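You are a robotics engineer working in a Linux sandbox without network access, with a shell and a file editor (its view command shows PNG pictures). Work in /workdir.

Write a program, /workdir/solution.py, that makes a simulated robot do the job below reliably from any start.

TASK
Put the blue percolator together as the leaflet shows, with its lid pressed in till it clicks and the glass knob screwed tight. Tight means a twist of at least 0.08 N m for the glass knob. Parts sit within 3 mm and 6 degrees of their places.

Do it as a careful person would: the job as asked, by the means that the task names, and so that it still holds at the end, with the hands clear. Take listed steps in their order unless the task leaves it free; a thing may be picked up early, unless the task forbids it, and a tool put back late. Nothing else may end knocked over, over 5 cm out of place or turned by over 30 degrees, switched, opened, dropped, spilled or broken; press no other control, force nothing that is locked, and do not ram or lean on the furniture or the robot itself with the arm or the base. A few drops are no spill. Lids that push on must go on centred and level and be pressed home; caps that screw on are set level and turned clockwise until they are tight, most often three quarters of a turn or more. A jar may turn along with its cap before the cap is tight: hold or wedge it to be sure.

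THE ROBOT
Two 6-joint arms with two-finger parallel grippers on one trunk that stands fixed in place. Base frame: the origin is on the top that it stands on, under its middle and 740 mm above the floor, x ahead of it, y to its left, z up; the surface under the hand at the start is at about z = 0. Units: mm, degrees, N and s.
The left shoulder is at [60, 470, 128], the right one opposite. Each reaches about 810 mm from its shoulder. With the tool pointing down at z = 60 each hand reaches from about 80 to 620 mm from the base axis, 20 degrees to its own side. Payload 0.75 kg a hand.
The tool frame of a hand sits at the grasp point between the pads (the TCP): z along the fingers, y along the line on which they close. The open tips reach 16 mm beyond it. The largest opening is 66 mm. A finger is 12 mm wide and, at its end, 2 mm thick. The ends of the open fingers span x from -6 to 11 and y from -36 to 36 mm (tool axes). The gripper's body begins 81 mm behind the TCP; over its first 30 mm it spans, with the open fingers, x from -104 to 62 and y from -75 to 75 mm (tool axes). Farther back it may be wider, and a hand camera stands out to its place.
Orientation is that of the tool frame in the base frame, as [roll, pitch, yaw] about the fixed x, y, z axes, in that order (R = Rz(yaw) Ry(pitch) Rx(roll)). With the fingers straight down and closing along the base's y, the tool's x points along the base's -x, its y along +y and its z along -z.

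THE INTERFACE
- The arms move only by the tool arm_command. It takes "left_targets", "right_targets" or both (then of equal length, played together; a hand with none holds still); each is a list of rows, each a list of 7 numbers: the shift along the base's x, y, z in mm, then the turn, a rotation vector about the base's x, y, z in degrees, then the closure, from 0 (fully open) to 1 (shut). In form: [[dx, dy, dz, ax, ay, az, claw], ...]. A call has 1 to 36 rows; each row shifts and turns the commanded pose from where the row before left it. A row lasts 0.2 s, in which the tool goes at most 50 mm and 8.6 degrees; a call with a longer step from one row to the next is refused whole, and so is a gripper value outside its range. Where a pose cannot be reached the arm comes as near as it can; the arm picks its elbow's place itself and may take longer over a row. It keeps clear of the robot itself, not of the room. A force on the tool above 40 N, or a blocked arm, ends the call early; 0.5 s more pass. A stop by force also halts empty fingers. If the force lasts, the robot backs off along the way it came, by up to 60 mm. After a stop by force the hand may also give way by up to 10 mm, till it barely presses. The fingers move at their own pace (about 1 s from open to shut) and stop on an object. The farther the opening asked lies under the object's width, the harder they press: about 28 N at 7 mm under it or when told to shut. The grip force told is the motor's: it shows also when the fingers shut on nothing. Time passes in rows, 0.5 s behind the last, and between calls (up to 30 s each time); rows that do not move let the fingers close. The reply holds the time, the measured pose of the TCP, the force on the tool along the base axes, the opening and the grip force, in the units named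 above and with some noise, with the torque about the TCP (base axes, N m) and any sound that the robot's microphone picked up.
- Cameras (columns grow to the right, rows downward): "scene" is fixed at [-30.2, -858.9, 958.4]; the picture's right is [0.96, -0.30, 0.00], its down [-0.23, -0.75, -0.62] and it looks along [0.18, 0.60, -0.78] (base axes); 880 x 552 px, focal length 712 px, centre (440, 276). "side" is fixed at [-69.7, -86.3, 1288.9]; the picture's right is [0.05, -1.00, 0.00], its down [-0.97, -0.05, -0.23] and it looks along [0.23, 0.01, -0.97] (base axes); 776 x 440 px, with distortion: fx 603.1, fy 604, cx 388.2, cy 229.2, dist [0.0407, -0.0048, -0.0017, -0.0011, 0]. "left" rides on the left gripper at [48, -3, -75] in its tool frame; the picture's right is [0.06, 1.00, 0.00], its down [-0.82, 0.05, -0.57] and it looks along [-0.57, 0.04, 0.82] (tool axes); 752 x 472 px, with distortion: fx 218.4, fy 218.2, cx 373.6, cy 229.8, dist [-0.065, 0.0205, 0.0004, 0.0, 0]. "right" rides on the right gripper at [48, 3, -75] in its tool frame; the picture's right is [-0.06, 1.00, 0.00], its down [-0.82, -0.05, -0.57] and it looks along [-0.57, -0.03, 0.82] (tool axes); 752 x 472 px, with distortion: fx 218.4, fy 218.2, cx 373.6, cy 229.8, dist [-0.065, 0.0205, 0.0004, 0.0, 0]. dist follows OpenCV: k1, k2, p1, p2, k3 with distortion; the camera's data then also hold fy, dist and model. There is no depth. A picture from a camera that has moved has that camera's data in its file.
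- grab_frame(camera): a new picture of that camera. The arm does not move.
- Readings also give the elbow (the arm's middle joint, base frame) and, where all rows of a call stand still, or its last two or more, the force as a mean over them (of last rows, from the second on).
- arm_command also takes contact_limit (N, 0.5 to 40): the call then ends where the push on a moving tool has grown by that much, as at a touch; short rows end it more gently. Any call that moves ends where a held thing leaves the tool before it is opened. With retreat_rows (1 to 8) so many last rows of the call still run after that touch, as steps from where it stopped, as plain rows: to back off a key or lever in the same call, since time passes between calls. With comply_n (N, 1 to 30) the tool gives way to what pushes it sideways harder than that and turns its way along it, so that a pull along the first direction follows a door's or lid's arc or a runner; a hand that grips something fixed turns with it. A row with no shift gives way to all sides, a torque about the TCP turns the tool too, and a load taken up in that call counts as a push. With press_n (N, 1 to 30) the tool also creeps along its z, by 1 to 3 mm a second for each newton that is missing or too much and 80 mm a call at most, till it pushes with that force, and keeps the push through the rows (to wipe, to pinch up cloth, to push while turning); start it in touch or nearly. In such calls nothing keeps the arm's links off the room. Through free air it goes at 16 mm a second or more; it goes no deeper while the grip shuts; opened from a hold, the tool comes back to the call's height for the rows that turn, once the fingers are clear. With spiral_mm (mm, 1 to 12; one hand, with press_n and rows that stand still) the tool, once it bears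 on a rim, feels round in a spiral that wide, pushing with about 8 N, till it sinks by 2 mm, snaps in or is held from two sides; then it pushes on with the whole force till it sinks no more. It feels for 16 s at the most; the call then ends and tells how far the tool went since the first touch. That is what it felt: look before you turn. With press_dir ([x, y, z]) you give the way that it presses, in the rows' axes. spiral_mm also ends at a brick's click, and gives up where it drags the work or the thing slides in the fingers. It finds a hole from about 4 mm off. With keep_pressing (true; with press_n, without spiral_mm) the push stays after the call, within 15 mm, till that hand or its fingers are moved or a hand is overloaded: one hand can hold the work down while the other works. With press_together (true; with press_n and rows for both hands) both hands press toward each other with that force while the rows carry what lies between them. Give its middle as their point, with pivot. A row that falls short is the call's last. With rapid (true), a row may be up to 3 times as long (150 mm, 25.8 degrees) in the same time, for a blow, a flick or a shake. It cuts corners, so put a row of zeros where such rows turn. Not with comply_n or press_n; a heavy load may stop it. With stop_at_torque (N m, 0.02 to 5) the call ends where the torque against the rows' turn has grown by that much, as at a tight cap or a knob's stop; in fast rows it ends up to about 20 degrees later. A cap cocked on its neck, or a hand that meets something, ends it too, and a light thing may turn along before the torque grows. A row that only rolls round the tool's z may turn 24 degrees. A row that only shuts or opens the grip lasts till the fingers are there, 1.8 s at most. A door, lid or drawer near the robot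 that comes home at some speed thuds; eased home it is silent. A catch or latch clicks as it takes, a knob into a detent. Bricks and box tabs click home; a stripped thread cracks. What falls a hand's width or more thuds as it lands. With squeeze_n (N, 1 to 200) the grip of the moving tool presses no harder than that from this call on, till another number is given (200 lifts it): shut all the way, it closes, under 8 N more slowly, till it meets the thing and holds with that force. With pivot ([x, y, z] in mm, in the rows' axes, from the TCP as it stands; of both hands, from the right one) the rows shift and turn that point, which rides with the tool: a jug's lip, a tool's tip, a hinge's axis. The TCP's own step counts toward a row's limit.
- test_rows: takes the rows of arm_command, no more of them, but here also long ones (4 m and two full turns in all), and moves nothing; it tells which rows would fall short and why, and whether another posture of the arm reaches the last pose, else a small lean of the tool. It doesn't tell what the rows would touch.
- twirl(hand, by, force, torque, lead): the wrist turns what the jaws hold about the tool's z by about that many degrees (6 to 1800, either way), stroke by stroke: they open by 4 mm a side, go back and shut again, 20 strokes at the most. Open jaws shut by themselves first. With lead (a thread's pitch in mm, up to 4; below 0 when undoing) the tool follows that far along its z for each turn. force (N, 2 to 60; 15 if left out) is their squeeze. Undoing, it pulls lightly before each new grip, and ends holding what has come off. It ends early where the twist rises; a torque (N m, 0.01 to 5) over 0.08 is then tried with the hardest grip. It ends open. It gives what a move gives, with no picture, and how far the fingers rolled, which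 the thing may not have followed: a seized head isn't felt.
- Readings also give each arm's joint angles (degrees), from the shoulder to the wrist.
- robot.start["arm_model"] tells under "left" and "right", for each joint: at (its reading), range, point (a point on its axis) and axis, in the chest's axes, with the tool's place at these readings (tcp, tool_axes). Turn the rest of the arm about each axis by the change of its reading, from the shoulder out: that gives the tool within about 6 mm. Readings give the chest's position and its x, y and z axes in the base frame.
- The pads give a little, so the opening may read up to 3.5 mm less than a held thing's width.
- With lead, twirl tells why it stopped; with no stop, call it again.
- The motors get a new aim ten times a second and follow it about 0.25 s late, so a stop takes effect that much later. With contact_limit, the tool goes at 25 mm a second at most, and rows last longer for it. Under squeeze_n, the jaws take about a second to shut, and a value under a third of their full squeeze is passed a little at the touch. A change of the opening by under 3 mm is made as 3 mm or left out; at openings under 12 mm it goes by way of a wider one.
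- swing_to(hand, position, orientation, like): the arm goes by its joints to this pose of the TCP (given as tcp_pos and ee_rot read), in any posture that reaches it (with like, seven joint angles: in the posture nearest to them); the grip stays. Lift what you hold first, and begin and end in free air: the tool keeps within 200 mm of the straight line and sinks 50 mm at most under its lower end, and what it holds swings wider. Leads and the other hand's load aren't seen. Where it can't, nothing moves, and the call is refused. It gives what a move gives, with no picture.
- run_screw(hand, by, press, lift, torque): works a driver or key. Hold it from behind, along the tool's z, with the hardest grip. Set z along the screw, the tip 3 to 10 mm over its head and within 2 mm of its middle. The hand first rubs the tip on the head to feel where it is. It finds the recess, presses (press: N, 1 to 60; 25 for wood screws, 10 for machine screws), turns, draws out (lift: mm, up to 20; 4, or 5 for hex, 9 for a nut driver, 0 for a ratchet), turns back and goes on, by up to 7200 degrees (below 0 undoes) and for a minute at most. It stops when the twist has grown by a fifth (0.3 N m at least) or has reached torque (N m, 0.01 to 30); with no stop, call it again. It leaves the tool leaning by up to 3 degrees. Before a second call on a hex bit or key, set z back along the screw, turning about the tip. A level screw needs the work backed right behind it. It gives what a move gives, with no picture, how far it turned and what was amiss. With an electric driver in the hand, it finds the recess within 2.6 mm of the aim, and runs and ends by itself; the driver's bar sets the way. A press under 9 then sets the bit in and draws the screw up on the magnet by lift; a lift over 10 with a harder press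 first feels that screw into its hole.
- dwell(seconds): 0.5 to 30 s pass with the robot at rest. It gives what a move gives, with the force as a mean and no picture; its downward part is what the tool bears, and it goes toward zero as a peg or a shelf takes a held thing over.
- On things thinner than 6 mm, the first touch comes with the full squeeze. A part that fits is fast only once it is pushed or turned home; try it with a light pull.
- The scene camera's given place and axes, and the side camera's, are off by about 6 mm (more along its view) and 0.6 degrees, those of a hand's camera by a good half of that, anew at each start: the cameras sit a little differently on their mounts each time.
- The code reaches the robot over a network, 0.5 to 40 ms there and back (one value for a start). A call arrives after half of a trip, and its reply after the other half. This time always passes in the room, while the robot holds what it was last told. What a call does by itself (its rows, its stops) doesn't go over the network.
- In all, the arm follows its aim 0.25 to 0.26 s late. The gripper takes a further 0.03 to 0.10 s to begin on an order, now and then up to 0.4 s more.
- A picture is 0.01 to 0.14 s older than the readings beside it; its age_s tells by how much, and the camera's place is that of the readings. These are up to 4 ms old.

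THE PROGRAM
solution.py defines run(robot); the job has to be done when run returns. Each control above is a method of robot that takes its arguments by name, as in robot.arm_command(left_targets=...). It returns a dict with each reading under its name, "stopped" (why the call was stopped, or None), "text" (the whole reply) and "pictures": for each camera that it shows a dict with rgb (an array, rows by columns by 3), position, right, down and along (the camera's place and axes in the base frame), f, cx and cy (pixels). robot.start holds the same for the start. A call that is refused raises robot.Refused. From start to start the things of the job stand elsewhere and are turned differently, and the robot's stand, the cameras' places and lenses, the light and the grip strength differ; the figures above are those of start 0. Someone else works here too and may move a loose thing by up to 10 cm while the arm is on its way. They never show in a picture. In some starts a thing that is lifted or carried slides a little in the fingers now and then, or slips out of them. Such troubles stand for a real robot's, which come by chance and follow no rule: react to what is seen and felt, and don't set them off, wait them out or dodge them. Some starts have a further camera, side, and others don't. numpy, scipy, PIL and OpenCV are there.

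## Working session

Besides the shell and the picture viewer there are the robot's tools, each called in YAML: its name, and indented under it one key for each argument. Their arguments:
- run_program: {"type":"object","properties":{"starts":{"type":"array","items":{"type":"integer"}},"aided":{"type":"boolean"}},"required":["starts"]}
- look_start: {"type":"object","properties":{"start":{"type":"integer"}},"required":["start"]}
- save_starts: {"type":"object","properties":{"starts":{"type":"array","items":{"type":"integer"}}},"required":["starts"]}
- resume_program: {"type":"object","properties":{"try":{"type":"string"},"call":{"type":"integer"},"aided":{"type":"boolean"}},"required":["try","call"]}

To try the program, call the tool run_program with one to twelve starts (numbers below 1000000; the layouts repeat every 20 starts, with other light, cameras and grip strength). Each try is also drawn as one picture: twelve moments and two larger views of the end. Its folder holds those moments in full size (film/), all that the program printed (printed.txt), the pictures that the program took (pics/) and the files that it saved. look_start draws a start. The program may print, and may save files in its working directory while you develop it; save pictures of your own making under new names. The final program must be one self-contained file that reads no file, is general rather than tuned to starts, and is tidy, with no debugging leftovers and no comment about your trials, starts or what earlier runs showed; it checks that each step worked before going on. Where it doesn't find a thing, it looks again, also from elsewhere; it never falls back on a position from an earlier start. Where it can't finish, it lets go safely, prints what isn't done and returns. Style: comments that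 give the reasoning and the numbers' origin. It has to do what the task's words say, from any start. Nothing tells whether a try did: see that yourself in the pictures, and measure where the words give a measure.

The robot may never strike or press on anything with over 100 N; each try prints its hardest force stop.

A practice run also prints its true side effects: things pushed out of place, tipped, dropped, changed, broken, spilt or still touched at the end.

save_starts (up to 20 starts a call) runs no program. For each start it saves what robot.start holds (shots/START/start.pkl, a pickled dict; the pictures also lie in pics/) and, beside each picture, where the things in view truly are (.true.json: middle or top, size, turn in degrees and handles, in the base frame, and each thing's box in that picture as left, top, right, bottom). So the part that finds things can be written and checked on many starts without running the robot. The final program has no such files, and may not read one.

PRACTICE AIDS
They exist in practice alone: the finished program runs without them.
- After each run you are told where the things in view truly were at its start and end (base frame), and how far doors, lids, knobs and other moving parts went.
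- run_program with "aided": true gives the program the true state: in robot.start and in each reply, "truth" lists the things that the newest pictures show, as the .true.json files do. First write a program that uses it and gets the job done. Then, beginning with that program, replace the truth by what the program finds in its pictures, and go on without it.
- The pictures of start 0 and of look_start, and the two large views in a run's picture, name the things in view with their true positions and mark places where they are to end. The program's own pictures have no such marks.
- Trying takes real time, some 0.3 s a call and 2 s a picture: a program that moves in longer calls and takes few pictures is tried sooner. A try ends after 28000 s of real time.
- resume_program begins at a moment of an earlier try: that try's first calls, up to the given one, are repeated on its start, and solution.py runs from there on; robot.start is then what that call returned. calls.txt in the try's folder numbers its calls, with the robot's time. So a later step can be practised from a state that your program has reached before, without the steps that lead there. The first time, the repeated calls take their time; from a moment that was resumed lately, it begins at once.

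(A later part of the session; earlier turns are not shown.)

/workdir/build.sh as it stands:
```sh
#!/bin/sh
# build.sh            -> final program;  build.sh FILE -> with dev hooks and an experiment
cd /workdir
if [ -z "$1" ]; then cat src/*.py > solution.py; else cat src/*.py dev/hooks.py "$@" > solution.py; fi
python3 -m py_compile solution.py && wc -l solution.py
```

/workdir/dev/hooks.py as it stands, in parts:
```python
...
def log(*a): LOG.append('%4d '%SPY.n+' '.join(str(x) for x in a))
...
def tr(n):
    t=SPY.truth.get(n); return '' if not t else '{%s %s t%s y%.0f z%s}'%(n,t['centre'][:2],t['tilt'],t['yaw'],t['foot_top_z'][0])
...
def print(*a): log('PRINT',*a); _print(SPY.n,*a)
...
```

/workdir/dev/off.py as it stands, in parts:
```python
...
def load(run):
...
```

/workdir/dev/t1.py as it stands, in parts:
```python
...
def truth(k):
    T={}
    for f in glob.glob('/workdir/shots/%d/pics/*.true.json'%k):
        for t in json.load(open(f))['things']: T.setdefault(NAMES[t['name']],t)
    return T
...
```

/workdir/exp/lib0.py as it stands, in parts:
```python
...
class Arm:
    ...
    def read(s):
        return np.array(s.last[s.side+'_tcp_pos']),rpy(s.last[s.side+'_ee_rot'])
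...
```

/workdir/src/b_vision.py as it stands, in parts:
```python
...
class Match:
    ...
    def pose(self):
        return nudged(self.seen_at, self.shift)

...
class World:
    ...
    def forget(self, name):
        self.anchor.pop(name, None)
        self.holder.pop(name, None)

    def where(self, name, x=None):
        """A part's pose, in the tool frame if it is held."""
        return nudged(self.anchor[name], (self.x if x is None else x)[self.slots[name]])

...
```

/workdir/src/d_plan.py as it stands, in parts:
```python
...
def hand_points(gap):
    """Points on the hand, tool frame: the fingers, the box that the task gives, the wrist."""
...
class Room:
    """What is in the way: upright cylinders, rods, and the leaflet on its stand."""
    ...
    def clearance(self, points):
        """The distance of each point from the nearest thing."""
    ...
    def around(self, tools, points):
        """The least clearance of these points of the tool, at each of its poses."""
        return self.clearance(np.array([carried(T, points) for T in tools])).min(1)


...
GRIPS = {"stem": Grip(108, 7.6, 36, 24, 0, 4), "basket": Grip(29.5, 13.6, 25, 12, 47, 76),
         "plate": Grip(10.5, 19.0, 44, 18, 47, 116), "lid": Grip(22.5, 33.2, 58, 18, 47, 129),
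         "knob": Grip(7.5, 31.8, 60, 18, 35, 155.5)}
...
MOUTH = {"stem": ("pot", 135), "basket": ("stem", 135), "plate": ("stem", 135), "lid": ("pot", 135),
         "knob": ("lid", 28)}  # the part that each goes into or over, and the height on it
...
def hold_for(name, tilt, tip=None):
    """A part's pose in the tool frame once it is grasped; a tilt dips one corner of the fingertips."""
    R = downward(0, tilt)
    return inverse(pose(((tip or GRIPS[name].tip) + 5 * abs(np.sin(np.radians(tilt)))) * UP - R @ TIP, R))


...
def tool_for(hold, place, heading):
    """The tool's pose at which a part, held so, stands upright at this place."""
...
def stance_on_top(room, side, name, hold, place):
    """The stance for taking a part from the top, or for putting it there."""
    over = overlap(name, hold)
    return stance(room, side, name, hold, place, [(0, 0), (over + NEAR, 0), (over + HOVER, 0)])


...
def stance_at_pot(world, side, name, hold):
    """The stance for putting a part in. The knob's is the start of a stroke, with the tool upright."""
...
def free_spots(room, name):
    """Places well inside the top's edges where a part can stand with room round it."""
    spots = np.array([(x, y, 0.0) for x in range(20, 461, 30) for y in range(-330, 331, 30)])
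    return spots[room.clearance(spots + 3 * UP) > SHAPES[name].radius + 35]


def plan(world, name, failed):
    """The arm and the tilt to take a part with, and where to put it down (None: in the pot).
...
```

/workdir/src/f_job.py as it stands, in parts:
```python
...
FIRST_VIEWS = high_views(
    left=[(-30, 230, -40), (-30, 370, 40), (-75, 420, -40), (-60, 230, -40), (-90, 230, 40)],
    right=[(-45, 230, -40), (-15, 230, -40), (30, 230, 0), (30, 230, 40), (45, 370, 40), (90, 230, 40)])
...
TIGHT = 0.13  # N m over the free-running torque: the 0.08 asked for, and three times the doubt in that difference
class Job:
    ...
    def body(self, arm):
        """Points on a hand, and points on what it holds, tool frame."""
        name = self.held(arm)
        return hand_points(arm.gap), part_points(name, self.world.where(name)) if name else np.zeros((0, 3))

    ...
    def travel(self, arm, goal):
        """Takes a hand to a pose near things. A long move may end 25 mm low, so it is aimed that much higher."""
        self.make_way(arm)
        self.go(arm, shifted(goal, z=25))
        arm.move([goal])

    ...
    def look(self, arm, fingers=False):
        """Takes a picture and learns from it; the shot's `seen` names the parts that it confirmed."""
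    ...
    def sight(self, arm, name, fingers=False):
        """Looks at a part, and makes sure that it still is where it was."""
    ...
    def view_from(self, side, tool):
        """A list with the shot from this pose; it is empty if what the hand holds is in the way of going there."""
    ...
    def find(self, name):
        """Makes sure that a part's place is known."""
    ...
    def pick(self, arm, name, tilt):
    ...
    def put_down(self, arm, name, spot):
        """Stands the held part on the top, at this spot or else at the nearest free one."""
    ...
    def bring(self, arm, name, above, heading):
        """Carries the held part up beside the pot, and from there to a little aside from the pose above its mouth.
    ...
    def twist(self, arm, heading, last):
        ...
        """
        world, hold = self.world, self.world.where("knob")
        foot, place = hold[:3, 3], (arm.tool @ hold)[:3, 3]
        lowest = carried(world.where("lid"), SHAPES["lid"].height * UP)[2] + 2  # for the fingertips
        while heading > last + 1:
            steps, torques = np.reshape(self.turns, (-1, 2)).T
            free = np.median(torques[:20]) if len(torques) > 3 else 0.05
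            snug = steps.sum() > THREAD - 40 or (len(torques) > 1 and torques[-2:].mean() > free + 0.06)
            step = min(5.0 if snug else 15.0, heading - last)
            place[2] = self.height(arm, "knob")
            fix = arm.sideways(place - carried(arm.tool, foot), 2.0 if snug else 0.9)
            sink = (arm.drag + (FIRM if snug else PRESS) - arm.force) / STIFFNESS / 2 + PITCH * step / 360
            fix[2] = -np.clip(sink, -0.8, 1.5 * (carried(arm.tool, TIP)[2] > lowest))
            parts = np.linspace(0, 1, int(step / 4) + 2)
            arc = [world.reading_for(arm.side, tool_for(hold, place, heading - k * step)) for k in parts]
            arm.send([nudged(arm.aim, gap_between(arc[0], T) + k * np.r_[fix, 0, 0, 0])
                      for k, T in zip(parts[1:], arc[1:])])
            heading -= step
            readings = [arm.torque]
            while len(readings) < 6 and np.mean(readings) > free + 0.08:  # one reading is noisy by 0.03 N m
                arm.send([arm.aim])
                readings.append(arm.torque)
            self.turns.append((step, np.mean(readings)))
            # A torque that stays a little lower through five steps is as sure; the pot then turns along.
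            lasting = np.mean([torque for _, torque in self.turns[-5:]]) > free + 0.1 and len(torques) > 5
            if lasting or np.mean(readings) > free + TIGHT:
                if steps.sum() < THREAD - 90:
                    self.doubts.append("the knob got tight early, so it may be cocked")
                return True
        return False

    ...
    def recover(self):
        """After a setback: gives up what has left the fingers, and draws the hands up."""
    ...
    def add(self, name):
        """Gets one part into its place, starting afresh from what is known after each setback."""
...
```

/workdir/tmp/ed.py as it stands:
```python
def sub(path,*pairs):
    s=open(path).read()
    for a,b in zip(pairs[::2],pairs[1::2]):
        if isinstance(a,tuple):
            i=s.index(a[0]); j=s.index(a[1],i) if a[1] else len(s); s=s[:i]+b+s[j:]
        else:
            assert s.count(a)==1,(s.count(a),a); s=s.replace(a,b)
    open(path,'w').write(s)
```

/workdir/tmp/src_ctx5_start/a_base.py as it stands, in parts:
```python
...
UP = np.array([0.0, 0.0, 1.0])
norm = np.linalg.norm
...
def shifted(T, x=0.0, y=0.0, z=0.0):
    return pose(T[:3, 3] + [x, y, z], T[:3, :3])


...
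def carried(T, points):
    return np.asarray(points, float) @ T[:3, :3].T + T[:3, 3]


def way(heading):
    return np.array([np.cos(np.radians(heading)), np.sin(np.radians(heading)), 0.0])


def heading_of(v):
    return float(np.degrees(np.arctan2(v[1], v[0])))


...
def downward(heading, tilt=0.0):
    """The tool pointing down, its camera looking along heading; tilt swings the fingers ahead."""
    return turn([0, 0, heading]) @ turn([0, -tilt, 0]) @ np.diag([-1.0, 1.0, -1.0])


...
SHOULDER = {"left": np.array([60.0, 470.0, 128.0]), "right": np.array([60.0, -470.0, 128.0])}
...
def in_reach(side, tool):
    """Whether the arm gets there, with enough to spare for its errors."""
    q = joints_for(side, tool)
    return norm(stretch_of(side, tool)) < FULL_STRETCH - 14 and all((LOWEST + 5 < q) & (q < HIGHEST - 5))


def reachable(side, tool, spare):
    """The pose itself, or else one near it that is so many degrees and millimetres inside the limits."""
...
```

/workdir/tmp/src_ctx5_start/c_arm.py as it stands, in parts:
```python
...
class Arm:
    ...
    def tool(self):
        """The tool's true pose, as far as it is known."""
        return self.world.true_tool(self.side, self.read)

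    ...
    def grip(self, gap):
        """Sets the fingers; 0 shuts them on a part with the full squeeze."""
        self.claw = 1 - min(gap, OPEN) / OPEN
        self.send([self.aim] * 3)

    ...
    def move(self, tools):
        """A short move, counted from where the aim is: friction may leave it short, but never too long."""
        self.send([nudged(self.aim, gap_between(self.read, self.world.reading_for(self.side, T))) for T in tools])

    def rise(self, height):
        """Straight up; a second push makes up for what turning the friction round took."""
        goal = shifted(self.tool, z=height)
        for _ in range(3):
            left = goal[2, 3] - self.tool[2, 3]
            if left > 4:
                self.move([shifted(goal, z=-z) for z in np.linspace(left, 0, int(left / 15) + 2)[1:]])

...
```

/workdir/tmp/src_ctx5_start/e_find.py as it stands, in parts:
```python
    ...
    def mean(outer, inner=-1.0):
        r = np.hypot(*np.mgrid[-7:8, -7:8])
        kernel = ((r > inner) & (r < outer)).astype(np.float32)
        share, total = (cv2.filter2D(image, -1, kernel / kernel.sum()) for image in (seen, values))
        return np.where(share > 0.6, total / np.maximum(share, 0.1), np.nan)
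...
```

run_program:
  starts: [55,56,2,50,6,7]
  aided: true

```text
start 55: the program ran to its end; ended at 500 s after 510 calls; force stops 0; side effects: none; picture: runs/022_start55/film.png
truly, at the start (base frame, mm): percolator pot middle [227.0, -233.0, 68.0], turned -175.0 degrees; pump stem middle [301.0, -35.0, 68.0], turned 130.0 degrees; percolator basket middle [319.0, 390.0, 23.0], turned -130.0 degrees; spreader plate middle [266.0, 64.0, 9.0], turned -168.0 degrees; percolator lid middle [311.0, -442.0, 14.0], turned 171.0 degrees; glass knob middle [177.0, -407.0, 15.0], turned -121.0 degrees; leaflet middle [532.0, -471.0, 133.0], turned -92.0 degrees
truly, at the end (base frame, mm): percolator pot middle [226.0, -233.0, 68.0], turned -176.0 degrees; pump stem middle [227.0, -232.0, 72.0], turned 124.0 degrees; percolator basket middle [228.0, -232.0, 98.0], turned 149.0 degrees; spreader plate middle [228.0, -232.0, 125.0], turned 176.0 degrees; percolator lid middle [228.0, -233.0, 143.0], turned -144.0 degrees; glass knob middle [228.0, -233.0, 165.0], turned 67.0 degrees; leaflet middle [532.0, -471.0, 133.0], turned -92.0 degrees
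510 The percolator is put together.
calls 510 t 499.5 real 1072

start 56: the program ran to its end; ended at 589 s after 595 calls; force stops 0; side effects: none; picture: runs/022_start56/film.png
truly, at the start (base frame, mm): percolator pot middle [293.0, -146.0, 68.0], turned -171.0 degrees; pump stem middle [265.0, 138.0, 68.0], turned -26.0 degrees; percolator basket middle [198.0, 20.0, 23.0], turned 175.0 degrees; spreader plate middle [340.0, 236.0, 9.0], turned 79.0 degrees; percolator lid middle [308.0, -310.0, 14.0], turned -93.0 degrees; glass knob middle [216.0, -429.0, 15.0], turned -46.0 degrees; leaflet middle [574.0, -455.0, 133.0], turned -102.0 degrees
truly, at the end (base frame, mm): percolator pot middle [288.0, -142.0, 68.0], turned 153.0 degrees; pump stem middle [289.0, -141.0, 72.0], turned -116.0 degrees; percolator basket middle [290.0, -141.0, 98.0], turned 120.0 degrees; spreader plate middle [290.0, -141.0, 125.0], turned -6.0 degrees; percolator lid middle [289.0, -143.0, 143.0], turned -90.0 degrees; glass knob middle [289.0, -143.0, 165.0], turned 109.0 degrees; leaflet middle [574.0, -455.0, 133.0], turned -102.0 degrees
595 The percolator is put together.
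calls 595 t 589.0 real 1219

start 2: the program ran to its end; ended at 489 s after 492 calls; force stops 0; side effects: none; picture: runs/022_start2/film.png
truly, at the start (base frame, mm): percolator pot middle [243.0, 73.0, 68.0], turned -130.0 degrees; pump stem middle [323.0, 421.0, 68.0], turned -153.0 degrees; percolator basket middle [135.0, 313.0, 23.0], turned -32.0 degrees; spreader plate middle [335.0, 255.0, 9.0], turned -148.0 degrees; percolator lid middle [218.0, -280.0, 14.0], turned -125.0 degrees; glass knob middle [321.0, -417.0, 15.0], turned 124.0 degrees; leaflet middle [490.0, -453.0, 133.0], turned -93.0 degrees
truly, at the end (base frame, mm): percolator pot middle [247.0, 76.0, 68.0], turned -162.0 degrees; pump stem middle [248.0, 77.0, 72.0], turned 122.0 degrees; percolator basket middle [248.0, 77.0, 98.0], turned -64.0 degrees; spreader plate middle [248.0, 77.0, 125.0], turned 153.0 degrees; percolator lid middle [249.0, 77.0, 143.0], turned 102.0 degrees; glass knob middle [249.0, 77.0, 165.0], turned 96.0 degrees; leaflet middle [490.0, -453.0, 133.0], turned -93.0 degrees
492 The percolator is put together.
calls 492 t 488.8 real 1088

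start 50: the program ran to its end; ended at 500 s after 515 calls; force stops 0; side effects: none; picture: runs/022_start50/film.png
truly, at the start (base frame, mm): percolator pot middle [257.0, -58.0, 68.0], turned 174.0 degrees; pump stem middle [61.0, -92.0, 68.0], turned 41.0 degrees; percolator basket middle [170.0, 154.0, 23.0], turned -31.0 degrees; spreader plate middle [281.0, 164.0, 9.0], turned -145.0 degrees; percolator lid middle [39.0, -307.0, 14.0], turned 55.0 degrees; glass knob middle [200.0, -516.0, 15.0], turned 136.0 degrees; leaflet middle [413.0, -463.0, 133.0], turned -99.0 degrees
truly, at the end (base frame, mm): percolator pot middle [255.0, -60.0, 68.0], turned 167.0 degrees; pump stem middle [257.0, -60.0, 72.0], turned 21.0 degrees; percolator basket middle [257.0, -59.0, 98.0], turned -172.0 degrees; spreader plate middle [257.0, -59.0, 125.0], turned 52.0 degrees; percolator lid middle [257.0, -60.0, 143.0], turned 7.0 degrees; glass knob middle [257.0, -60.0, 165.0], turned -15.0 degrees; leaflet middle [413.0, -463.0, 133.0], turned -99.0 degrees
515 The percolator is put together.
calls 515 t 499.5 real 1152

start 6: the program ran to its end; ended at 581 s after 563 calls; force stops 0; side effects: none; picture: runs/022_start6/film.png
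truly, at the start (base frame, mm): percolator pot middle [281.0, -113.0, 68.0], turned -101.0 degrees; pump stem middle [144.0, 78.0, 68.0], turned 38.0 degrees; percolator basket middle [325.0, 86.0, 23.0], turned -67.0 degrees; spreader plate middle [88.0, 252.0, 9.0], turned -134.0 degrees; percolator lid middle [284.0, -434.0, 14.0], turned 124.0 degrees; glass knob middle [261.0, -276.0, 15.0], turned 177.0 degrees; leaflet middle [505.0, -477.0, 133.0], turned -105.0 degrees
truly, at the end (base frame, mm): percolator pot middle [274.0, -113.0, 68.0], turned -135.0 degrees; pump stem middle [276.0, -112.0, 72.0], turned -19.0 degrees; percolator basket middle [276.0, -112.0, 98.0], turned -168.0 degrees; spreader plate middle [275.0, -112.0, 125.0], turned -179.0 degrees; percolator lid middle [275.0, -112.0, 143.0], turned 134.0 degrees; glass knob middle [275.0, -112.0, 165.0], turned 79.0 degrees; leaflet middle [505.0, -477.0, 133.0], turned -105.0 degrees
563 The percolator is put together.
calls 563 t 580.5 real 1254

start 7: the program ran to its end; ended at 496 s after 502 calls; force stops 0; side effects: none; picture: runs/022_start7/film.png
truly, at the start (base frame, mm): percolator pot middle [237.0, -69.0, 68.0], turned 171.0 degrees; pump stem middle [285.0, 125.0, 68.0], turned -57.0 degrees; percolator basket middle [274.0, 253.0, 23.0], turned 164.0 degrees; spreader plate middle [294.0, 385.0, 9.0], turned -90.0 degrees; percolator lid middle [280.0, -218.0, 14.0], turned 105.0 degrees; glass knob middle [414.0, -372.0, 15.0], turned 98.0 degrees; leaflet middle [684.0, -300.0, 133.0], turned -81.0 degrees
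truly, at the end (base frame, mm): percolator pot middle [239.0, -67.0, 68.0], turned 171.0 degrees; pump stem middle [241.0, -66.0, 72.0], turned -96.0 degrees; percolator basket middle [242.0, -66.0, 98.0], turned 0.0 degrees; spreader plate middle [242.0, -66.0, 125.0], turned 81.0 degrees; percolator lid middle [240.0, -67.0, 143.0], turned 151.0 degrees; glass knob middle [240.0, -67.0, 165.0], turned -58.0 degrees
502 The percolator is put together.
calls 502 t 495.9 real 1062
```

```bash
cd /workdir; for r in 55 56 2 50 6 7; do echo == $r; grep "!!\|PRINT" runs/022_start$r/log.txt | grep -v snap | cut -c1-170;  grep -A4 "twist" runs/022_start$r/log.txt | grep -v "^--" | tail -n +5 | grep -v " z " | cut -c1-200; done
```

```text
== 55
 510 PRINT The percolator is put together.
 438     {knob [228.0, -234.0] t0 y-20 z153.0} {lid [228.0, -234.0] t0 y-141 z129.0} {pot [226.0, -234.0] t0 y-175 z0.0}
 504   twist True 
        tq -1 1 4 2 2 5 2 5 4 6 4 5 2 4 4 9 3 11 11 13 15 11 14 18 7 18 17 18 16 16 16 18 19 15 16 16 17 31 21 17 18 19 16 
        Fz 10 8 9 9 7 9 10 9 11 9 11 11 9 14 10 10 16 18 16 16 16 16 15 15 14 15 14 14 14 14 13 17 15 16 15 16 16 18 17 18 18 18 17 
 505     {knob [228.0, -233.0] t0 y67 z150.0} {lid [228.0, -233.0] t0 y-143 z129.0} {pot [226.0, -233.0] t0 y-176 z0.0}
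== 56
 595 PRINT The percolator is put together.
 508     {knob [293.0, -145.0] t0 y53 z153.0} {lid [293.0, -145.0] t0 y-53 z129.0} {pot [292.0, -146.0] t0 y-171 z0.0}
 588   twist True 
        tq 0 2 7 6 5 0 3 3 2 4 3 6 8 6 1 3 1 9 18 13 11 13 12 13 8 1 2 11 14 14 12 13 10 8 11 -2 10 18 14 15 15 13 11 22 14 17 21 17 12 
        Fz 3 4 3 7 9 9 9 8 10 11 10 10 11 14 15 11 14 13 15 16 16 15 15 16 15 17 15 16 16 16 17 16 17 17 15 17 17 18 18 17 18 17 17 16 16 16 15 16 15 
 589     {knob [289.0, -143.0] t0 y109 z150.0} {lid [289.0, -143.0] t0 y-90 z129.0} {pot [288.0, -142.0] t0 y153 z0.0}
== 2
 492 PRINT The percolator is put together.
 408     {knob [246.0, 73.0] t0 y41 z153.0} {lid [245.0, 73.0] t0 y136 z129.0} {pot [244.0, 71.0] t0 y-130 z0.0}
 486   twist True 
        tq 0 3 4 3 2 1 3 6 5 4 4 2 4 5 3 7 3 6 2 4 6 12 8 9 16 17 14 10 13 8 15 12 8 13 9 16 13 10 6 12 9 21 14 9 13 11 9 30 19 15 10 15 13 
        Fz 5 6 5 7 8 9 9 10 12 11 9 9 15 13 13 13 12 15 15 15 13 16 17 17 16 16 15 16 16 16 16 17 17 12 11 17 18 17 18 18 19 18 18 18 18 18 18 18 19 18 17 19 18 
 487     {knob [249.0, 76.0] t0 y96 z150.0} {lid [249.0, 76.0] t0 y103 z129.0} {pot [247.0, 75.0] t0 y-161 z0.0}
== 50
 515 PRINT The percolator is put together.
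 428     {knob [259.0, -59.0] t0 y-78 z153.0} {lid [259.0, -59.0] t0 y18 z129.0} {pot [258.0, -59.0] t0 y173 z0.0}
 510   twist True 
        tq 3 5 0 2 1 4 4 8 6 12 9 4 6 9 0 2 6 4 1 6 4 7 11 15 12 9 17 14 11 12 10 8 21 17 14 9 11 10 21 23 14 18 13 13 27 16 9 11 7 8 31 19 16 12 11 15 
        Fz 0 0 3 2 4 5 7 7 10 10 5 17 16 13 14 12 11 13 14 8 15 15 15 15 16 16 15 15 15 15 15 15 15 14 15 14 15 15 15 13 13 14 14 13 16 15 14 14 14 14 15 16 16 16 16 15 
 511     {knob [257.0, -59.0] t0 y-15 z150.0} {lid [257.0, -59.0] t0 y8 z129.0} {pot [256.0, -59.0] t0 y168 z0.0}
== 6
 563 PRINT The percolator is put together.
 463     {knob [280.0, -112.0] t0 y25 z153.0} {lid [281.0, -112.0] t0 y171 z129.0} {pot [280.0, -114.0] t0 y-101 z0.0}
 557   twist True 
        tq 0 3 7 3 4 2 0 6 5 2 3 1 3 3 5 3 7 4 12 7 15 11 15 14 16 11 12 12 13 9 10 10 0 11 19 15 12 12 10 11 17 12 16 12 8 11 6 11 22 17 15 11 14 12 30 19 17 18 13 12 
        Fz 9 4 5 4 6 8 9 9 10 10 10 11 10 7 16 14 11 14 16 14 18 17 18 18 18 17 17 16 16 16 16 15 17 16 13 15 14 14 14 14 17 16 17 16 16 15 18 15 15 16 14 15 15 15 18 18 18 17 18 18 
 558     {knob [276.0, -111.0] t0 y80 z150.0} {lid [276.0, -111.0] t0 y135 z129.0} {pot [275.0, -112.0] t0 y-134 z0.0}
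== 7
 502 PRINT The percolator is put together.
 436     {knob [240.0, -68.0] t0 y-153 z153.0} {lid [240.0, -68.0] t0 y153 z129.0} {pot [238.0, -68.0] t0 y173 z0.0}
 497   twist True 
        tq 2 5 5 8 6 4 0 4 3 7 5 7 4 5 5 4 9 9 13 16 18 13 16 15 15 17 17 15 18 22 21 19 16 18 20 18 
        Fz 4 4 5 5 6 9 8 8 11 9 16 11 14 16 12 14 15 14 17 17 17 16 16 16 12 12 13 12 13 12 17 17 17 16 17 18 
 498     {knob [240.0, -67.0] t0 y-58 z150.0} {lid [240.0, -67.0] t0 y151 z129.0} {pot [239.0, -66.0] t0 y171 z0.0}
```

```bash
cd /workdir && cat > tmp/e.py <<'E'
exec(open('tmp/ed.py').read())
sub('src/f_job.py',
'step = min(5.0 if snug else 15.0, heading - last)','step = min(8.0 if snug else 15.0, heading - last)',
'while len(readings) < 6 and np.mean(readings) > free + 0.08:','while len(readings) < 4 and np.mean(readings) > free + TIGHT - 0.02:',
'through five steps is as sure','through four steps is as sure',
'lasting = np.mean([torque for _, torque in self.turns[-5:]]) > free + 0.1 and len(torques) > 5','lasting = len(torques) > 4 and np.mean([*torques[-3:], np.mean(readings)]) > free + TIGHT - 0.02')
E
python3 tmp/e.py; cat > exp/e10.py <<'E'
import json,glob
def layout():
    p=np.array(SPY.truth['pot']['centre'][:2]); best=[]
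    for k in range(20):
        for f in glob.glob('/workdir/shots/%d/pics/*.true.json'%k):
            best+=[(norm(p-t['centre'][:2]),k) for t in json.load(open(f))['things'] if t['name']=='percolator pot']
    return min(best)[1]
ONPOT={4:('stem',25),5:('stem',42),9:('basket',15),12:('basket',35),14:('plate',12),18:('plate',35),19:('lid',25),1:('knob',12)}
def ring(job,arm,p,back,up,tag):
    STACK.append(tag)
    if norm((p-SHOULDER[arm.side])[:2])>520: arm=job.arms[min(SHOULDER,key=lambda s:norm(p-SHOULDER[s]))]
    for off in (-50,0,50):
        h=heading_of(p-SHOULDER[arm.side])+off
        for k in (1,1.3,1.6,2.0,2.6):
            T=reachable(arm.side,pose(p-k*back*way(h)+k*up*UP,downward(h)),12)
            if Room(job.world).around([T],hand_points(66))[0]>25:
                try: job.travel(arm,T); job.look(arm)
                except Setback as e: print(e)
                break
    STACK.pop()
def after(job,arm,name):
    W=job.world; p=(arm.tool@W.where(name))[:3,3]*[1,1,0]
    arm.grip(66); W.forget(name); arm.rise(60)
    z=135 if norm(p-W.where('pot')[:3,3])<70 else 0
    log('LOSTAT',name,p)
    ring(job,arm,p+z*.5*UP,60,150,'lost:'+name)
    SPY.grab_frame(camera='side'); t=SPY.truth[name]; print('DROPPED',tr(name),t['centre'][2],'from',p[:2])
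    q=np.array(t['centre'],float)
    if q[2]<-20: return
    if norm(q[:2]-W.where('pot')[:2,3])<70: q[2]=135
    if norm(q[:2]-p[:2])>60: ring(job,arm,q,60,150,'medium:'+name)
    ring(job,arm,q,25,75,'close:'+name)
    AVOID.append(q*[1,1,0])
AVOID=[]
def _run(robot):
    job=Job(robot); W=job.world; job.find('pot'); k=layout(); rng=np.random.default_rng(k); on=ONPOT.get(k); dropped=not on
    for name in GRIPS:
      for attempt in range(3):
        try:
            if not dropped and name!=on[0]: job.add(name); break
            job.find(name); side,tilt,spot=plan(W,name,[]); arm=job.arms[side]
            if dropped:
                p=W.where(name)[:3,3]; room=Room(W,but=[name]); m=GRIPS[name].tilt
                _,side,tilt=min((stance_on_top(room,s,name,hold_for(name,t),p)[0]+(t if name in('plate','lid') else abs(t)),s,t) for s in SHOULDER for t in (0,-m,-m/2,m/2,m)); arm=job.arms[side]
            job.pick(arm,name,tilt)
            if not dropped:
                if spot is not None: job.put_down(arm,name,spot); continue
                heading=stance_at_pot(W,side,name,W.where(name))[1]; base,height=MOUTH[name]
                above=tool_for(W.where(name),carried(W.where(base),height*UP)+26*UP,heading)
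                job.bring(arm,name,above,heading); job.sight(arm,'pot')
                above=tool_for(W.where(name),carried(W.where(base),height*UP)+26*UP,heading)
                arm.move([shifted(above,*on[1]*way(heading+rng.uniform(-60,60)))]); dropped=True
            else:
                room=Room(W); C=[]
                for s in free_spots(room,name):
                    c=min([room.clearance(s+3*UP),150]+[norm(s-a)-30 for a in AVOID])
                    if s[0]<130 or c<60: continue
                    for off in (-130,-110,110,130):
                        for t in (95,85,75):
                            T=pose(s+100*UP,downward(heading_of(s-SHOULDER[side])+off,t))
                            if in_reach(side,T) and in_reach(side,shifted(T,z=100)) and room.around([T],np.vstack(job.body(arm)))[0]>40: C.append((c/3+t+rng.uniform(0,8),T))
                job.travel(arm,max(C,key=lambda c:c[0])[1])
            after(job,arm,name); break
        except (Setback,Failed,ValueError) as e: print(e); job.recover()
    STACK.append('survey')
    for v in FIRST_VIEWS: job.view_from(*v)
E
./build.sh exp/e10.py
```

```text
1810 solution.py
```

run_program:
  starts: [13,3,8,17,4,5,9,12,14,18,19,1]
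  aided: true

```text
start 13: the program ran to its end; ended at 158 s after 109 calls; force stops 0; side effects: none; picture: runs/023_start13/film.png
truly, at the start (base frame, mm): percolator pot middle [57.0, -263.0, 68.0], turned 173.0 degrees; pump stem middle [239.0, -82.0, 68.0], turned -136.0 degrees; percolator basket middle [145.0, -62.0, 23.0], turned 83.0 degrees; spreader plate middle [178.0, 45.0, 9.0], turned 129.0 degrees; percolator lid middle [328.0, -304.0, 14.0], turned -142.0 degrees; glass knob middle [302.0, -593.0, 15.0], turned -49.0 degrees; leaflet middle [509.0, -462.0, 133.0], turned -97.0 degrees
truly, at the end (base frame, mm): percolator pot middle [57.0, -263.0, 68.0], turned 173.0 degrees; pump stem middle [193.0, -158.0, 15.0], turned 174.0 degrees; percolator basket middle [145.0, -62.0, 23.0], turned 83.0 degrees; spreader plate middle [178.0, 45.0, 9.0], turned 129.0 degrees; percolator lid middle [328.0, -304.0, 14.0], turned -142.0 degrees; glass knob middle [302.0, -593.0, 15.0], turned -49.0 degrees; leaflet middle [509.0, -462.0, 133.0], turned -97.0 degrees
85 DROPPED {stem [193.0, -158.0] t99 y174 z-21.0} 15.0 from [  80.3 -144.9]
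,[]); arm=job.arms[side]
                                   ~~~~^^^^^^^^^^^
  File "solution.py", line 952, in plan
    last = np.array([stance_at_pot(world, side, name, hold)[0] for (side, _), hold in zip(means, holds)])
                     ~~~~~~~~~~~~~^^^^^^^^^^^^^^^^^^^^^^^^^
  File "solution.py", line 925, in stance_at_pot
    mouth = carried(world.where(base), height * UP)
                    ~~~~~~~~~~~^^^^^^
  File "solution.py", line 507, in where
    return nudged(self.anchor[name], (self.x if x is None else x)[self.slots[name]])
                  ~~~~~~~~~~~^^^^^^
KeyError: 'stem'

calls 109 t 157.5 real 317

start 3: the program ran to its end; ended at 304 s after 189 calls; force stops 0; side effects: none; picture: runs/023_start3/film.png
truly, at the start (base frame, mm): percolator pot middle [257.0, 195.0, 68.0], turned 82.0 degrees; pump stem middle [147.0, -22.0, 68.0], turned -53.0 degrees; percolator basket middle [33.0, 180.0, 23.0], turned 169.0 degrees; spreader plate middle [-84.0, 251.0, 9.0], turned -83.0 degrees; percolator lid middle [217.0, -137.0, 14.0], turned 98.0 degrees; glass knob middle [86.0, -115.0, 15.0], turned 124.0 degrees; leaflet middle [469.0, -252.0, 133.0], turned -80.0 degrees
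truly, at the end (base frame, mm): percolator pot middle [257.0, 195.0, 68.0], turned 82.0 degrees; pump stem middle [230.0, -82.0, 15.0], turned -147.0 degrees; percolator basket middle [33.0, 180.0, 23.0], turned 169.0 degrees; spreader plate middle [-84.0, 251.0, 9.0], turned -83.0 degrees; percolator lid middle [217.0, -137.0, 14.0], turned 98.0 degrees; glass knob middle [86.0, -115.0, 15.0], turned 124.0 degrees
66 max() iterable argument is empty
72 the stem isn't where it was
189 can't find the stem
,[]); arm=job.arms[side]
                                   ~~~~^^^^^^^^^^^
  File "solution.py", line 952, in plan
    last = np.array([stance_at_pot(world, side, name, hold)[0] for (side, _), hold in zip(means, holds)])
                     ~~~~~~~~~~~~~^^^^^^^^^^^^^^^^^^^^^^^^^
  File "solution.py", line 925, in stance_at_pot
    mouth = carried(world.where(base), height * UP)
                    ~~~~~~~~~~~^^^^^^
  File "solution.py", line 507, in where
    return nudged(self.anchor[name], (self.x if x is None else x)[self.slots[name]])
                  ~~~~~~~~~~~^^^^^^
KeyError: 'stem'

calls 189 t 303.8 real 569

start 8: the program ran to its end; ended at 158 s after 106 calls; force stops 0; side effects: none; picture: runs/023_start8/film.png
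truly, at the start (base frame, mm): percolator pot middle [223.0, -169.0, 68.0], turned -24.0 degrees; pump stem middle [337.0, 134.0, 68.0], turned 83.0 degrees; percolator basket middle [242.0, 144.0, 23.0], turned -80.0 degrees; spreader plate middle [372.0, 302.0, 9.0], turned 55.0 degrees; percolator lid middle [361.0, -354.0, 14.0], turned 100.0 degrees; glass knob middle [234.0, -498.0, 15.0], turned 166.0 degrees; leaflet middle [608.0, -425.0, 133.0], turned -86.0 degrees
truly, at the end (base frame, mm): percolator pot middle [223.0, -169.0, 68.0], turned -24.0 degrees; pump stem middle [148.0, 278.0, 15.0], turned 122.0 degrees; percolator basket middle [242.0, 144.0, 23.0], turned -80.0 degrees; spreader plate middle [372.0, 302.0, 9.0], turned 55.0 degrees; percolator lid middle [361.0, -354.0, 14.0], turned 100.0 degrees; glass knob middle [234.0, -498.0, 15.0], turned 166.0 degrees; leaflet middle [608.0, -425.0, 133.0], turned -86.0 degrees
82 DROPPED {stem [148.0, 278.0] t99 y122 z-31.0} 15.0 from [229.  348.4]
,[]); arm=job.arms[side]
                                   ~~~~^^^^^^^^^^^
  File "solution.py", line 952, in plan
    last = np.array([stance_at_pot(world, side, name, hold)[0] for (side, _), hold in zip(means, holds)])
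                     ~~~~~~~~~~~~~^^^^^^^^^^^^^^^^^^^^^^^^^
  File "solution.py", line 925, in stance_at_pot
    mouth = carried(world.where(base), height * UP)
                    ~~~~~~~~~~~^^^^^^
  File "solution.py", line 507, in where
    return nudged(self.anchor[name], (self.x if x is None else x)[self.slots[name]])
                  ~~~~~~~~~~~^^^^^^
KeyError: 'stem'

calls 106 t 158.4 real 376

start 17: the program ran to its end; ended at 158 s after 107 calls; force stops 0; side effects: none; picture: runs/023_start17/film.png
truly, at the start (base frame, mm): percolator pot middle [241.0, -15.0, 68.0], turned -73.0 degrees; pump stem middle [418.0, 225.0, 68.0], turned -64.0 degrees; percolator basket middle [289.0, 308.0, 23.0], turned 160.0 degrees; spreader plate middle [312.0, 197.0, 9.0], turned -142.0 degrees; percolator lid middle [270.0, -218.0, 14.0], turned -100.0 degrees; glass knob middle [267.0, -498.0, 15.0], turned 139.0 degrees; leaflet middle [604.0, -270.0, 133.0], turned -105.0 degrees
truly, at the end (base frame, mm): percolator pot middle [241.0, -15.0, 68.0], turned -73.0 degrees; pump stem middle [176.0, 268.0, 15.0], turned 89.0 degrees; percolator basket middle [289.0, 308.0, 23.0], turned 160.0 degrees; spreader plate middle [312.0, 197.0, 9.0], turned -142.0 degrees; percolator lid middle [270.0, -218.0, 14.0], turned -100.0 degrees; glass knob middle [267.0, -498.0, 15.0], turned 139.0 degrees; leaflet middle [604.0, -270.0, 133.0], turned -105.0 degrees
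83 DROPPED {stem [176.0, 268.0] t99 y89 z-26.0} 15.0 from [224.9 384.3]
,[]); arm=job.arms[side]
                                   ~~~~^^^^^^^^^^^
  File "solution.py", line 952, in plan
    last = np.array([stance_at_pot(world, side, name, hold)[0] for (side, _), hold in zip(means, holds)])
                     ~~~~~~~~~~~~~^^^^^^^^^^^^^^^^^^^^^^^^^
  File "solution.py", line 925, in stance_at_pot
    mouth = carried(world.where(base), height * UP)
                    ~~~~~~~~~~~^^^^^^
  File "solution.py", line 507, in where
    return nudged(self.anchor[name], (self.x if x is None else x)[self.slots[name]])
                  ~~~~~~~~~~~^^^^^^
KeyError: 'stem'

calls 107 t 158.0 real 324

start 4: the program ran to its end; ended at 137 s after 102 calls; force stops 0; side effects: none; picture: runs/023_start4/film.png
truly, at the start (base frame, mm): percolator pot middle [205.0, -159.0, 68.0], turned 16.0 degrees; pump stem middle [375.0, -122.0, 68.0], turned 6.0 degrees; percolator basket middle [285.0, 358.0, 23.0], turned -92.0 degrees; spreader plate middle [491.0, 231.0, 9.0], turned -21.0 degrees; percolator lid middle [332.0, -397.0, 14.0], turned 104.0 degrees; glass knob middle [200.0, -427.0, 15.0], turned 48.0 degrees; leaflet middle [596.0, -386.0, 133.0], turned -101.0 degrees
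truly, at the end (base frame, mm): percolator pot middle [205.0, -159.0, 68.0], turned 16.0 degrees; pump stem middle [203.0, -159.0, 72.0], turned 18.0 degrees; percolator basket middle [285.0, 358.0, 23.0], turned -92.0 degrees; spreader plate middle [491.0, 231.0, 9.0], turned -21.0 degrees; percolator lid middle [332.0, -397.0, 14.0], turned 104.0 degrees; glass knob middle [200.0, -427.0, 15.0], turned 48.0 degrees; leaflet middle [596.0, -386.0, 133.0], turned -101.0 degrees
90 DROPPED {stem [203.0, -159.0] t0 y18 z4.0} 72.0 from [ 192.6 -141. ]
,[]); arm=job.arms[side]
                                   ~~~~^^^^^^^^^^^
  File "solution.py", line 952, in plan
    last = np.array([stance_at_pot(world, side, name, hold)[0] for (side, _), hold in zip(means, holds)])
                     ~~~~~~~~~~~~~^^^^^^^^^^^^^^^^^^^^^^^^^
  File "solution.py", line 925, in stance_at_pot
    mouth = carried(world.where(base), height * UP)
                    ~~~~~~~~~~~^^^^^^
  File "solution.py", line 507, in where
    return nudged(self.anchor[name], (self.x if x is None else x)[self.slots[name]])
                  ~~~~~~~~~~~^^^^^^
KeyError: 'stem'

calls 102 t 136.7 real 332

start 5: the program ran to its end; ended at 133 s after 100 calls; force stops 0; side effects: none; picture: runs/023_start5/film.png
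truly, at the start (base frame, mm): percolator pot middle [217.0, -224.0, 68.0], turned -23.0 degrees; pump stem middle [210.0, -53.0, 68.0], turned 167.0 degrees; percolator basket middle [117.0, 188.0, 23.0], turned -128.0 degrees; spreader plate middle [470.0, 175.0, 9.0], turned -34.0 degrees; percolator lid middle [357.0, -664.0, 14.0], turned -23.0 degrees; glass knob middle [325.0, -439.0, 15.0], turned -7.0 degrees; leaflet middle [614.0, -342.0, 133.0], turned -101.0 degrees
truly, at the end (base frame, mm): percolator pot middle [217.0, -224.0, 68.0], turned -23.0 degrees; pump stem middle [212.0, -183.0, 203.0], turned 158.0 degrees; percolator basket middle [117.0, 188.0, 23.0], turned -128.0 degrees; spreader plate middle [470.0, 175.0, 9.0], turned -34.0 degrees; percolator lid middle [357.0, -664.0, 14.0], turned -23.0 degrees; glass knob middle [325.0, -439.0, 15.0], turned -7.0 degrees; leaflet middle [614.0, -342.0, 133.0], turned -101.0 degrees
88 DROPPED {stem [212.0, -183.0] t0 y158 z135.0} 203.0 from [ 212.3 -184.2]
,[]); arm=job.arms[side]
                                   ~~~~^^^^^^^^^^^
  File "solution.py", line 952, in plan
    last = np.array([stance_at_pot(world, side, name, hold)[0] for (side, _), hold in zip(means, holds)])
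                     ~~~~~~~~~~~~~^^^^^^^^^^^^^^^^^^^^^^^^^
  File "solution.py", line 925, in stance_at_pot
    mouth = carried(world.where(base), height * UP)
                    ~~~~~~~~~~~^^^^^^
  File "solution.py", line 507, in where
    return nudged(self.anchor[name], (self.x if x is None else x)[self.slots[name]])
                  ~~~~~~~~~~~^^^^^^
KeyError: 'stem'

calls 100 t 133.4 real 313

start 9: the program ran to its end; ended at 523 s after 452 calls; force stops 0; side effects: none; picture: runs/023_start9/film.png
truly, at the start (base frame, mm): percolator pot middle [317.0, -129.0, 68.0], turned -90.0 degrees; pump stem middle [212.0, 162.0, 68.0], turned -179.0 degrees; percolator basket middle [39.0, 110.0, 23.0], turned 40.0 degrees; spreader plate middle [336.0, 328.0, 9.0], turned -34.0 degrees; percolator lid middle [126.0, -183.0, 14.0], turned 138.0 degrees; glass knob middle [333.0, -544.0, 15.0], turned -39.0 degrees; leaflet middle [562.0, -371.0, 133.0], turned -86.0 degrees
truly, at the end (base frame, mm): percolator pot middle [317.0, -129.0, 68.0], turned -90.0 degrees; pump stem middle [318.0, -127.0, 72.0], turned 156.0 degrees; percolator basket middle [316.0, -102.0, 159.0], turned 117.0 degrees; spreader plate middle [233.0, 235.0, 9.0], turned 139.0 degrees; percolator lid middle [88.0, -205.0, 14.0], turned 58.0 degrees; glass knob middle [333.0, -544.0, 15.0], turned -39.0 degrees
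174 the basket isn't where it was
279 DROPPED {basket [316.0, -102.0] t5 y117 z134.0} 159.0 from [ 316. -110.]
333 DROPPED {plate [233.0, 235.0] t180 y139 z0.0} 9.0 from [173.4 177.4]
381 the right arm stopped: stopped in row 4 (right hand): the held thing left the tool; the commanded pose is now the measured one
428 DROPPED {lid [88.0, -205.0] t180 y58 z0.0} 14.0 from [ 169.2 -263.6]
e,[]); arm=job.arms[side]
                                   ~~~~^^^^^^^^^^^
  File "solution.py", line 952, in plan
    last = np.array([stance_at_pot(world, side, name, hold)[0] for (side, _), hold in zip(means, holds)])
                     ~~~~~~~~~~~~~^^^^^^^^^^^^^^^^^^^^^^^^^
  File "solution.py", line 925, in stance_at_pot
    mouth = carried(world.where(base), height * UP)
                    ~~~~~~~~~~~^^^^^^
  File "solution.py", line 507, in where
    return nudged(self.anchor[name], (self.x if x is None else x)[self.slots[name]])
                  ~~~~~~~~~~~^^^^^^
KeyError: 'lid'

calls 452 t 523.3 real 903

start 12: the program ran to its end; ended at 488 s after 424 calls; force stops 0; side effects: none; picture: runs/023_start12/film.png
truly, at the start (base frame, mm): percolator pot middle [152.0, -122.0, 68.0], turned 162.0 degrees; pump stem middle [172.0, 37.0, 68.0], turned -93.0 degrees; percolator basket middle [196.0, 120.0, 23.0], turned 157.0 degrees; spreader plate middle [100.0, 246.0, 9.0], turned -42.0 degrees; percolator lid middle [82.0, -295.0, 14.0], turned -105.0 degrees; glass knob middle [336.0, -350.0, 15.0], turned 41.0 degrees; leaflet middle [471.0, -459.0, 133.0], turned -94.0 degrees
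truly, at the end (base frame, mm): percolator pot middle [152.0, -122.0, 68.0], turned 162.0 degrees; pump stem middle [154.0, -123.0, 72.0], turned -95.0 degrees; percolator basket middle [184.0, 86.0, 30.0], turned -38.0 degrees; spreader plate middle [452.0, 320.0, 9.0], turned -37.0 degrees; percolator lid middle [189.0, -300.0, 14.0], turned -120.0 degrees; glass knob middle [336.0, -350.0, 15.0], turned 41.0 degrees; leaflet middle [471.0, -459.0, 133.0], turned -94.0 degrees
141 the left arm stopped: stopped in row 1 (left hand): the held thing left the tool; the commanded pose is now the measured one
257 DROPPED {basket [184.0, 86.0] t90 y-38 z-12.0} 30.0 from [179.4 -98.1]
333 DROPPED {plate [452.0, 320.0] t0 y-37 z0.0} 9.0 from [355.5 296.5]
400 DROPPED {lid [189.0, -300.0] t180 y-120 z0.0} 14.0 from [ 103.1 -295.7]
e,[]); arm=job.arms[side]
                                   ~~~~^^^^^^^^^^^
  File "solution.py", line 952, in plan
    last = np.array([stance_at_pot(world, side, name, hold)[0] for (side, _), hold in zip(means, holds)])
                     ~~~~~~~~~~~~~^^^^^^^^^^^^^^^^^^^^^^^^^
  File "solution.py", line 925, in stance_at_pot
    mouth = carried(world.where(base), height * UP)
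                    ~~~~~~~~~~~^^^^^^
  File "solution.py", line 507, in where
    return nudged(self.anchor[name], (self.x if x is None else x)[self.slots[name]])
                  ~~~~~~~~~~~^^^^^^
KeyError: 'lid'

calls 424 t 487.7 real 816

start 14: the program ran to its end; ended at 379 s after 332 calls; force stops 0; side effects: none; picture: runs/023_start14/film.png
truly, at the start (base frame, mm): percolator pot middle [152.0, -171.0, 68.0], turned 29.0 degrees; pump stem middle [373.0, -63.0, 68.0], turned 31.0 degrees; percolator basket middle [324.0, 51.0, 23.0], turned -136.0 degrees; spreader plate middle [374.0, 192.0, 9.0], turned 9.0 degrees; percolator lid middle [262.0, -418.0, 14.0], turned 58.0 degrees; glass knob middle [210.0, -569.0, 15.0], turned 176.0 degrees; leaflet middle [563.0, -414.0, 133.0], turned -84.0 degrees
truly, at the end (base frame, mm): 
255 DROPPED {plate [135.0, -140.0] t91 y28 z54.0} 97.0 from [ 144.3 -159. ]
308 DROPPED {lid [333.0, -361.0] t180 y-76 z0.0} 14.0 from [ 259.5 -304.1]
e,[]); arm=job.arms[side]
                                   ~~~~^^^^^^^^^^^
  File "solution.py", line 952, in plan
    last = np.array([stance_at_pot(world, side, name, hold)[0] for (side, _), hold in zip(means, holds)])
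                     ~~~~~~~~~~~~~^^^^^^^^^^^^^^^^^^^^^^^^^
  File "solution.py", line 925, in stance_at_pot
    mouth = carried(world.where(base), height * UP)
                    ~~~~~~~~~~~^^^^^^
  File "solution.py", line 507, in where
    return nudged(self.anchor[name], (self.x if x is None else x)[self.slots[name]])
                  ~~~~~~~~~~~^^^^^^
KeyError: 'lid'

calls 332 t 378.8 real 714

start 18: the program ran to its end; ended at 394 s after 335 calls; force stops 0; side effects: perc lid is still touched; picture: runs/023_start18/film.png
truly, at the start (base frame, mm): percolator pot middle [262.0, -173.0, 68.0], turned -160.0 degrees; pump stem middle [46.0, -147.0, 68.0], turned 34.0 degrees; percolator basket middle [319.0, 152.0, 23.0], turned -104.0 degrees; spreader plate middle [288.0, 11.0, 9.0], turned -167.0 degrees; percolator lid middle [221.0, -568.0, 14.0], turned -99.0 degrees; glass knob middle [149.0, -349.0, 15.0], turned 87.0 degrees; leaflet middle [540.0, -425.0, 133.0], turned -80.0 degrees
truly, at the end (base frame, mm): percolator pot middle [262.0, -173.0, 68.0], turned -160.0 degrees; pump stem middle [264.0, -172.0, 72.0], turned 3.0 degrees; percolator basket middle [265.0, -172.0, 98.0], turned -150.0 degrees; spreader plate middle [287.0, -149.0, 144.0], turned -176.0 degrees; percolator lid middle [67.0, -240.0, 294.0], turned 58.0 degrees; glass knob middle [149.0, -349.0, 15.0], turned 87.0 degrees
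264 DROPPED {plate [287.0, -149.0] t2 y-176 z134.0} 144.0 from [ 281.3 -150.5]
298 max() iterable argument is empty
299 no arm can bring the lid to the pot
300 no arm can bring the lid to the pot
300 no arm can bring the knob to the pot
300 no arm can bring the knob to the pot
300 no arm can bring the knob to the pot
calls 335 t 393.9 real 782

start 19: the program ran to its end; ended at 525 s after 499 calls; force stops 0; side effects: none; picture: runs/023_start19/film.png
truly, at the start (base frame, mm): percolator pot middle [250.0, -69.0, 68.0], turned 128.0 degrees; pump stem middle [76.0, 284.0, 68.0], turned 67.0 degrees; percolator basket middle [138.0, 118.0, 23.0], turned -91.0 degrees; spreader plate middle [244.0, 175.0, 9.0], turned -101.0 degrees; percolator lid middle [368.0, -348.0, 14.0], turned -40.0 degrees; glass knob middle [78.0, -337.0, 15.0], turned 132.0 degrees; leaflet middle [583.0, -351.0, 133.0], turned -82.0 degrees
truly, at the end (base frame, mm): percolator pot middle [250.0, -69.0, 68.0], turned 128.0 degrees; pump stem middle [252.0, -70.0, 72.0], turned 49.0 degrees; percolator basket middle [252.0, -70.0, 98.0], turned -102.0 degrees; spreader plate middle [252.0, -70.0, 125.0], turned 112.0 degrees; percolator lid middle [397.0, 71.0, 14.0], turned -108.0 degrees; glass knob middle [78.0, -337.0, 15.0], turned 132.0 degrees; leaflet middle [583.0, -351.0, 133.0], turned -82.0 degrees
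197 Setback: the right arm stopped: stopped in row 5 (right hand): the held thing left the tool; the commanded pose is now the measured one.
227 Setback: the left arm stopped: stopped in row 5 (left hand): the held thing left the tool; the commanded pose is now the measured one.
340 Setback: the left arm stopped: stopped in row 5 (left hand): the held thing left the tool; the commanded pose is now the measured one.
474 DROPPED {lid [397.0, 71.0] t180 y-108 z0.0} 14.0 from [274.5 -45.9]
e,[]); arm=job.arms[side]
                                   ~~~~^^^^^^^^^^^
  File "solution.py", line 952, in plan
    last = np.array([stance_at_pot(world, side, name, hold)[0] for (side, _), hold in zip(means, holds)])
                     ~~~~~~~~~~~~~^^^^^^^^^^^^^^^^^^^^^^^^^
  File "solution.py", line 925, in stance_at_pot
    mouth = carried(world.where(base), height * UP)
                    ~~~~~~~~~~~^^^^^^
  File "solution.py", line 507, in where
    return nudged(self.anchor[name], (self.x if x is None else x)[self.slots[name]])
                  ~~~~~~~~~~~^^^^^^
KeyError: 'lid'

calls 499 t 524.6 real 946

start 1: the program ran to its end; ended at 487 s after 474 calls; force stops 0; side effects: none; picture: runs/023_start1/film.png
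truly, at the start (base frame, mm): percolator pot middle [218.0, 18.0, 68.0], turned -13.0 degrees; pump stem middle [310.0, 141.0, 68.0], turned 179.0 degrees; percolator basket middle [-4.0, 146.0, 23.0], turned 174.0 degrees; spreader plate middle [431.0, 187.0, 9.0], turned 47.0 degrees; percolator lid middle [47.0, -140.0, 14.0], turned -171.0 degrees; glass knob middle [191.0, -487.0, 15.0], turned 156.0 degrees; leaflet middle [398.0, -383.0, 133.0], turned -91.0 degrees
truly, at the end (base frame, mm): percolator pot middle [218.0, 17.0, 68.0], turned -14.0 degrees; percolator lid middle [217.0, 17.0, 143.0], turned 59.0 degrees; glass knob middle [218.0, -467.0, 17.0], turned -15.0 degrees; leaflet middle [398.0, -383.0, 133.0], turned -91.0 degrees
282 Setback: the right hand doesn't get to its place.
415 DROPPED {knob [218.0, -467.0] t95 y-15 z-3.0} 17.0 from [202.5   7. ]
calls 474 t 487.1 real 873
```

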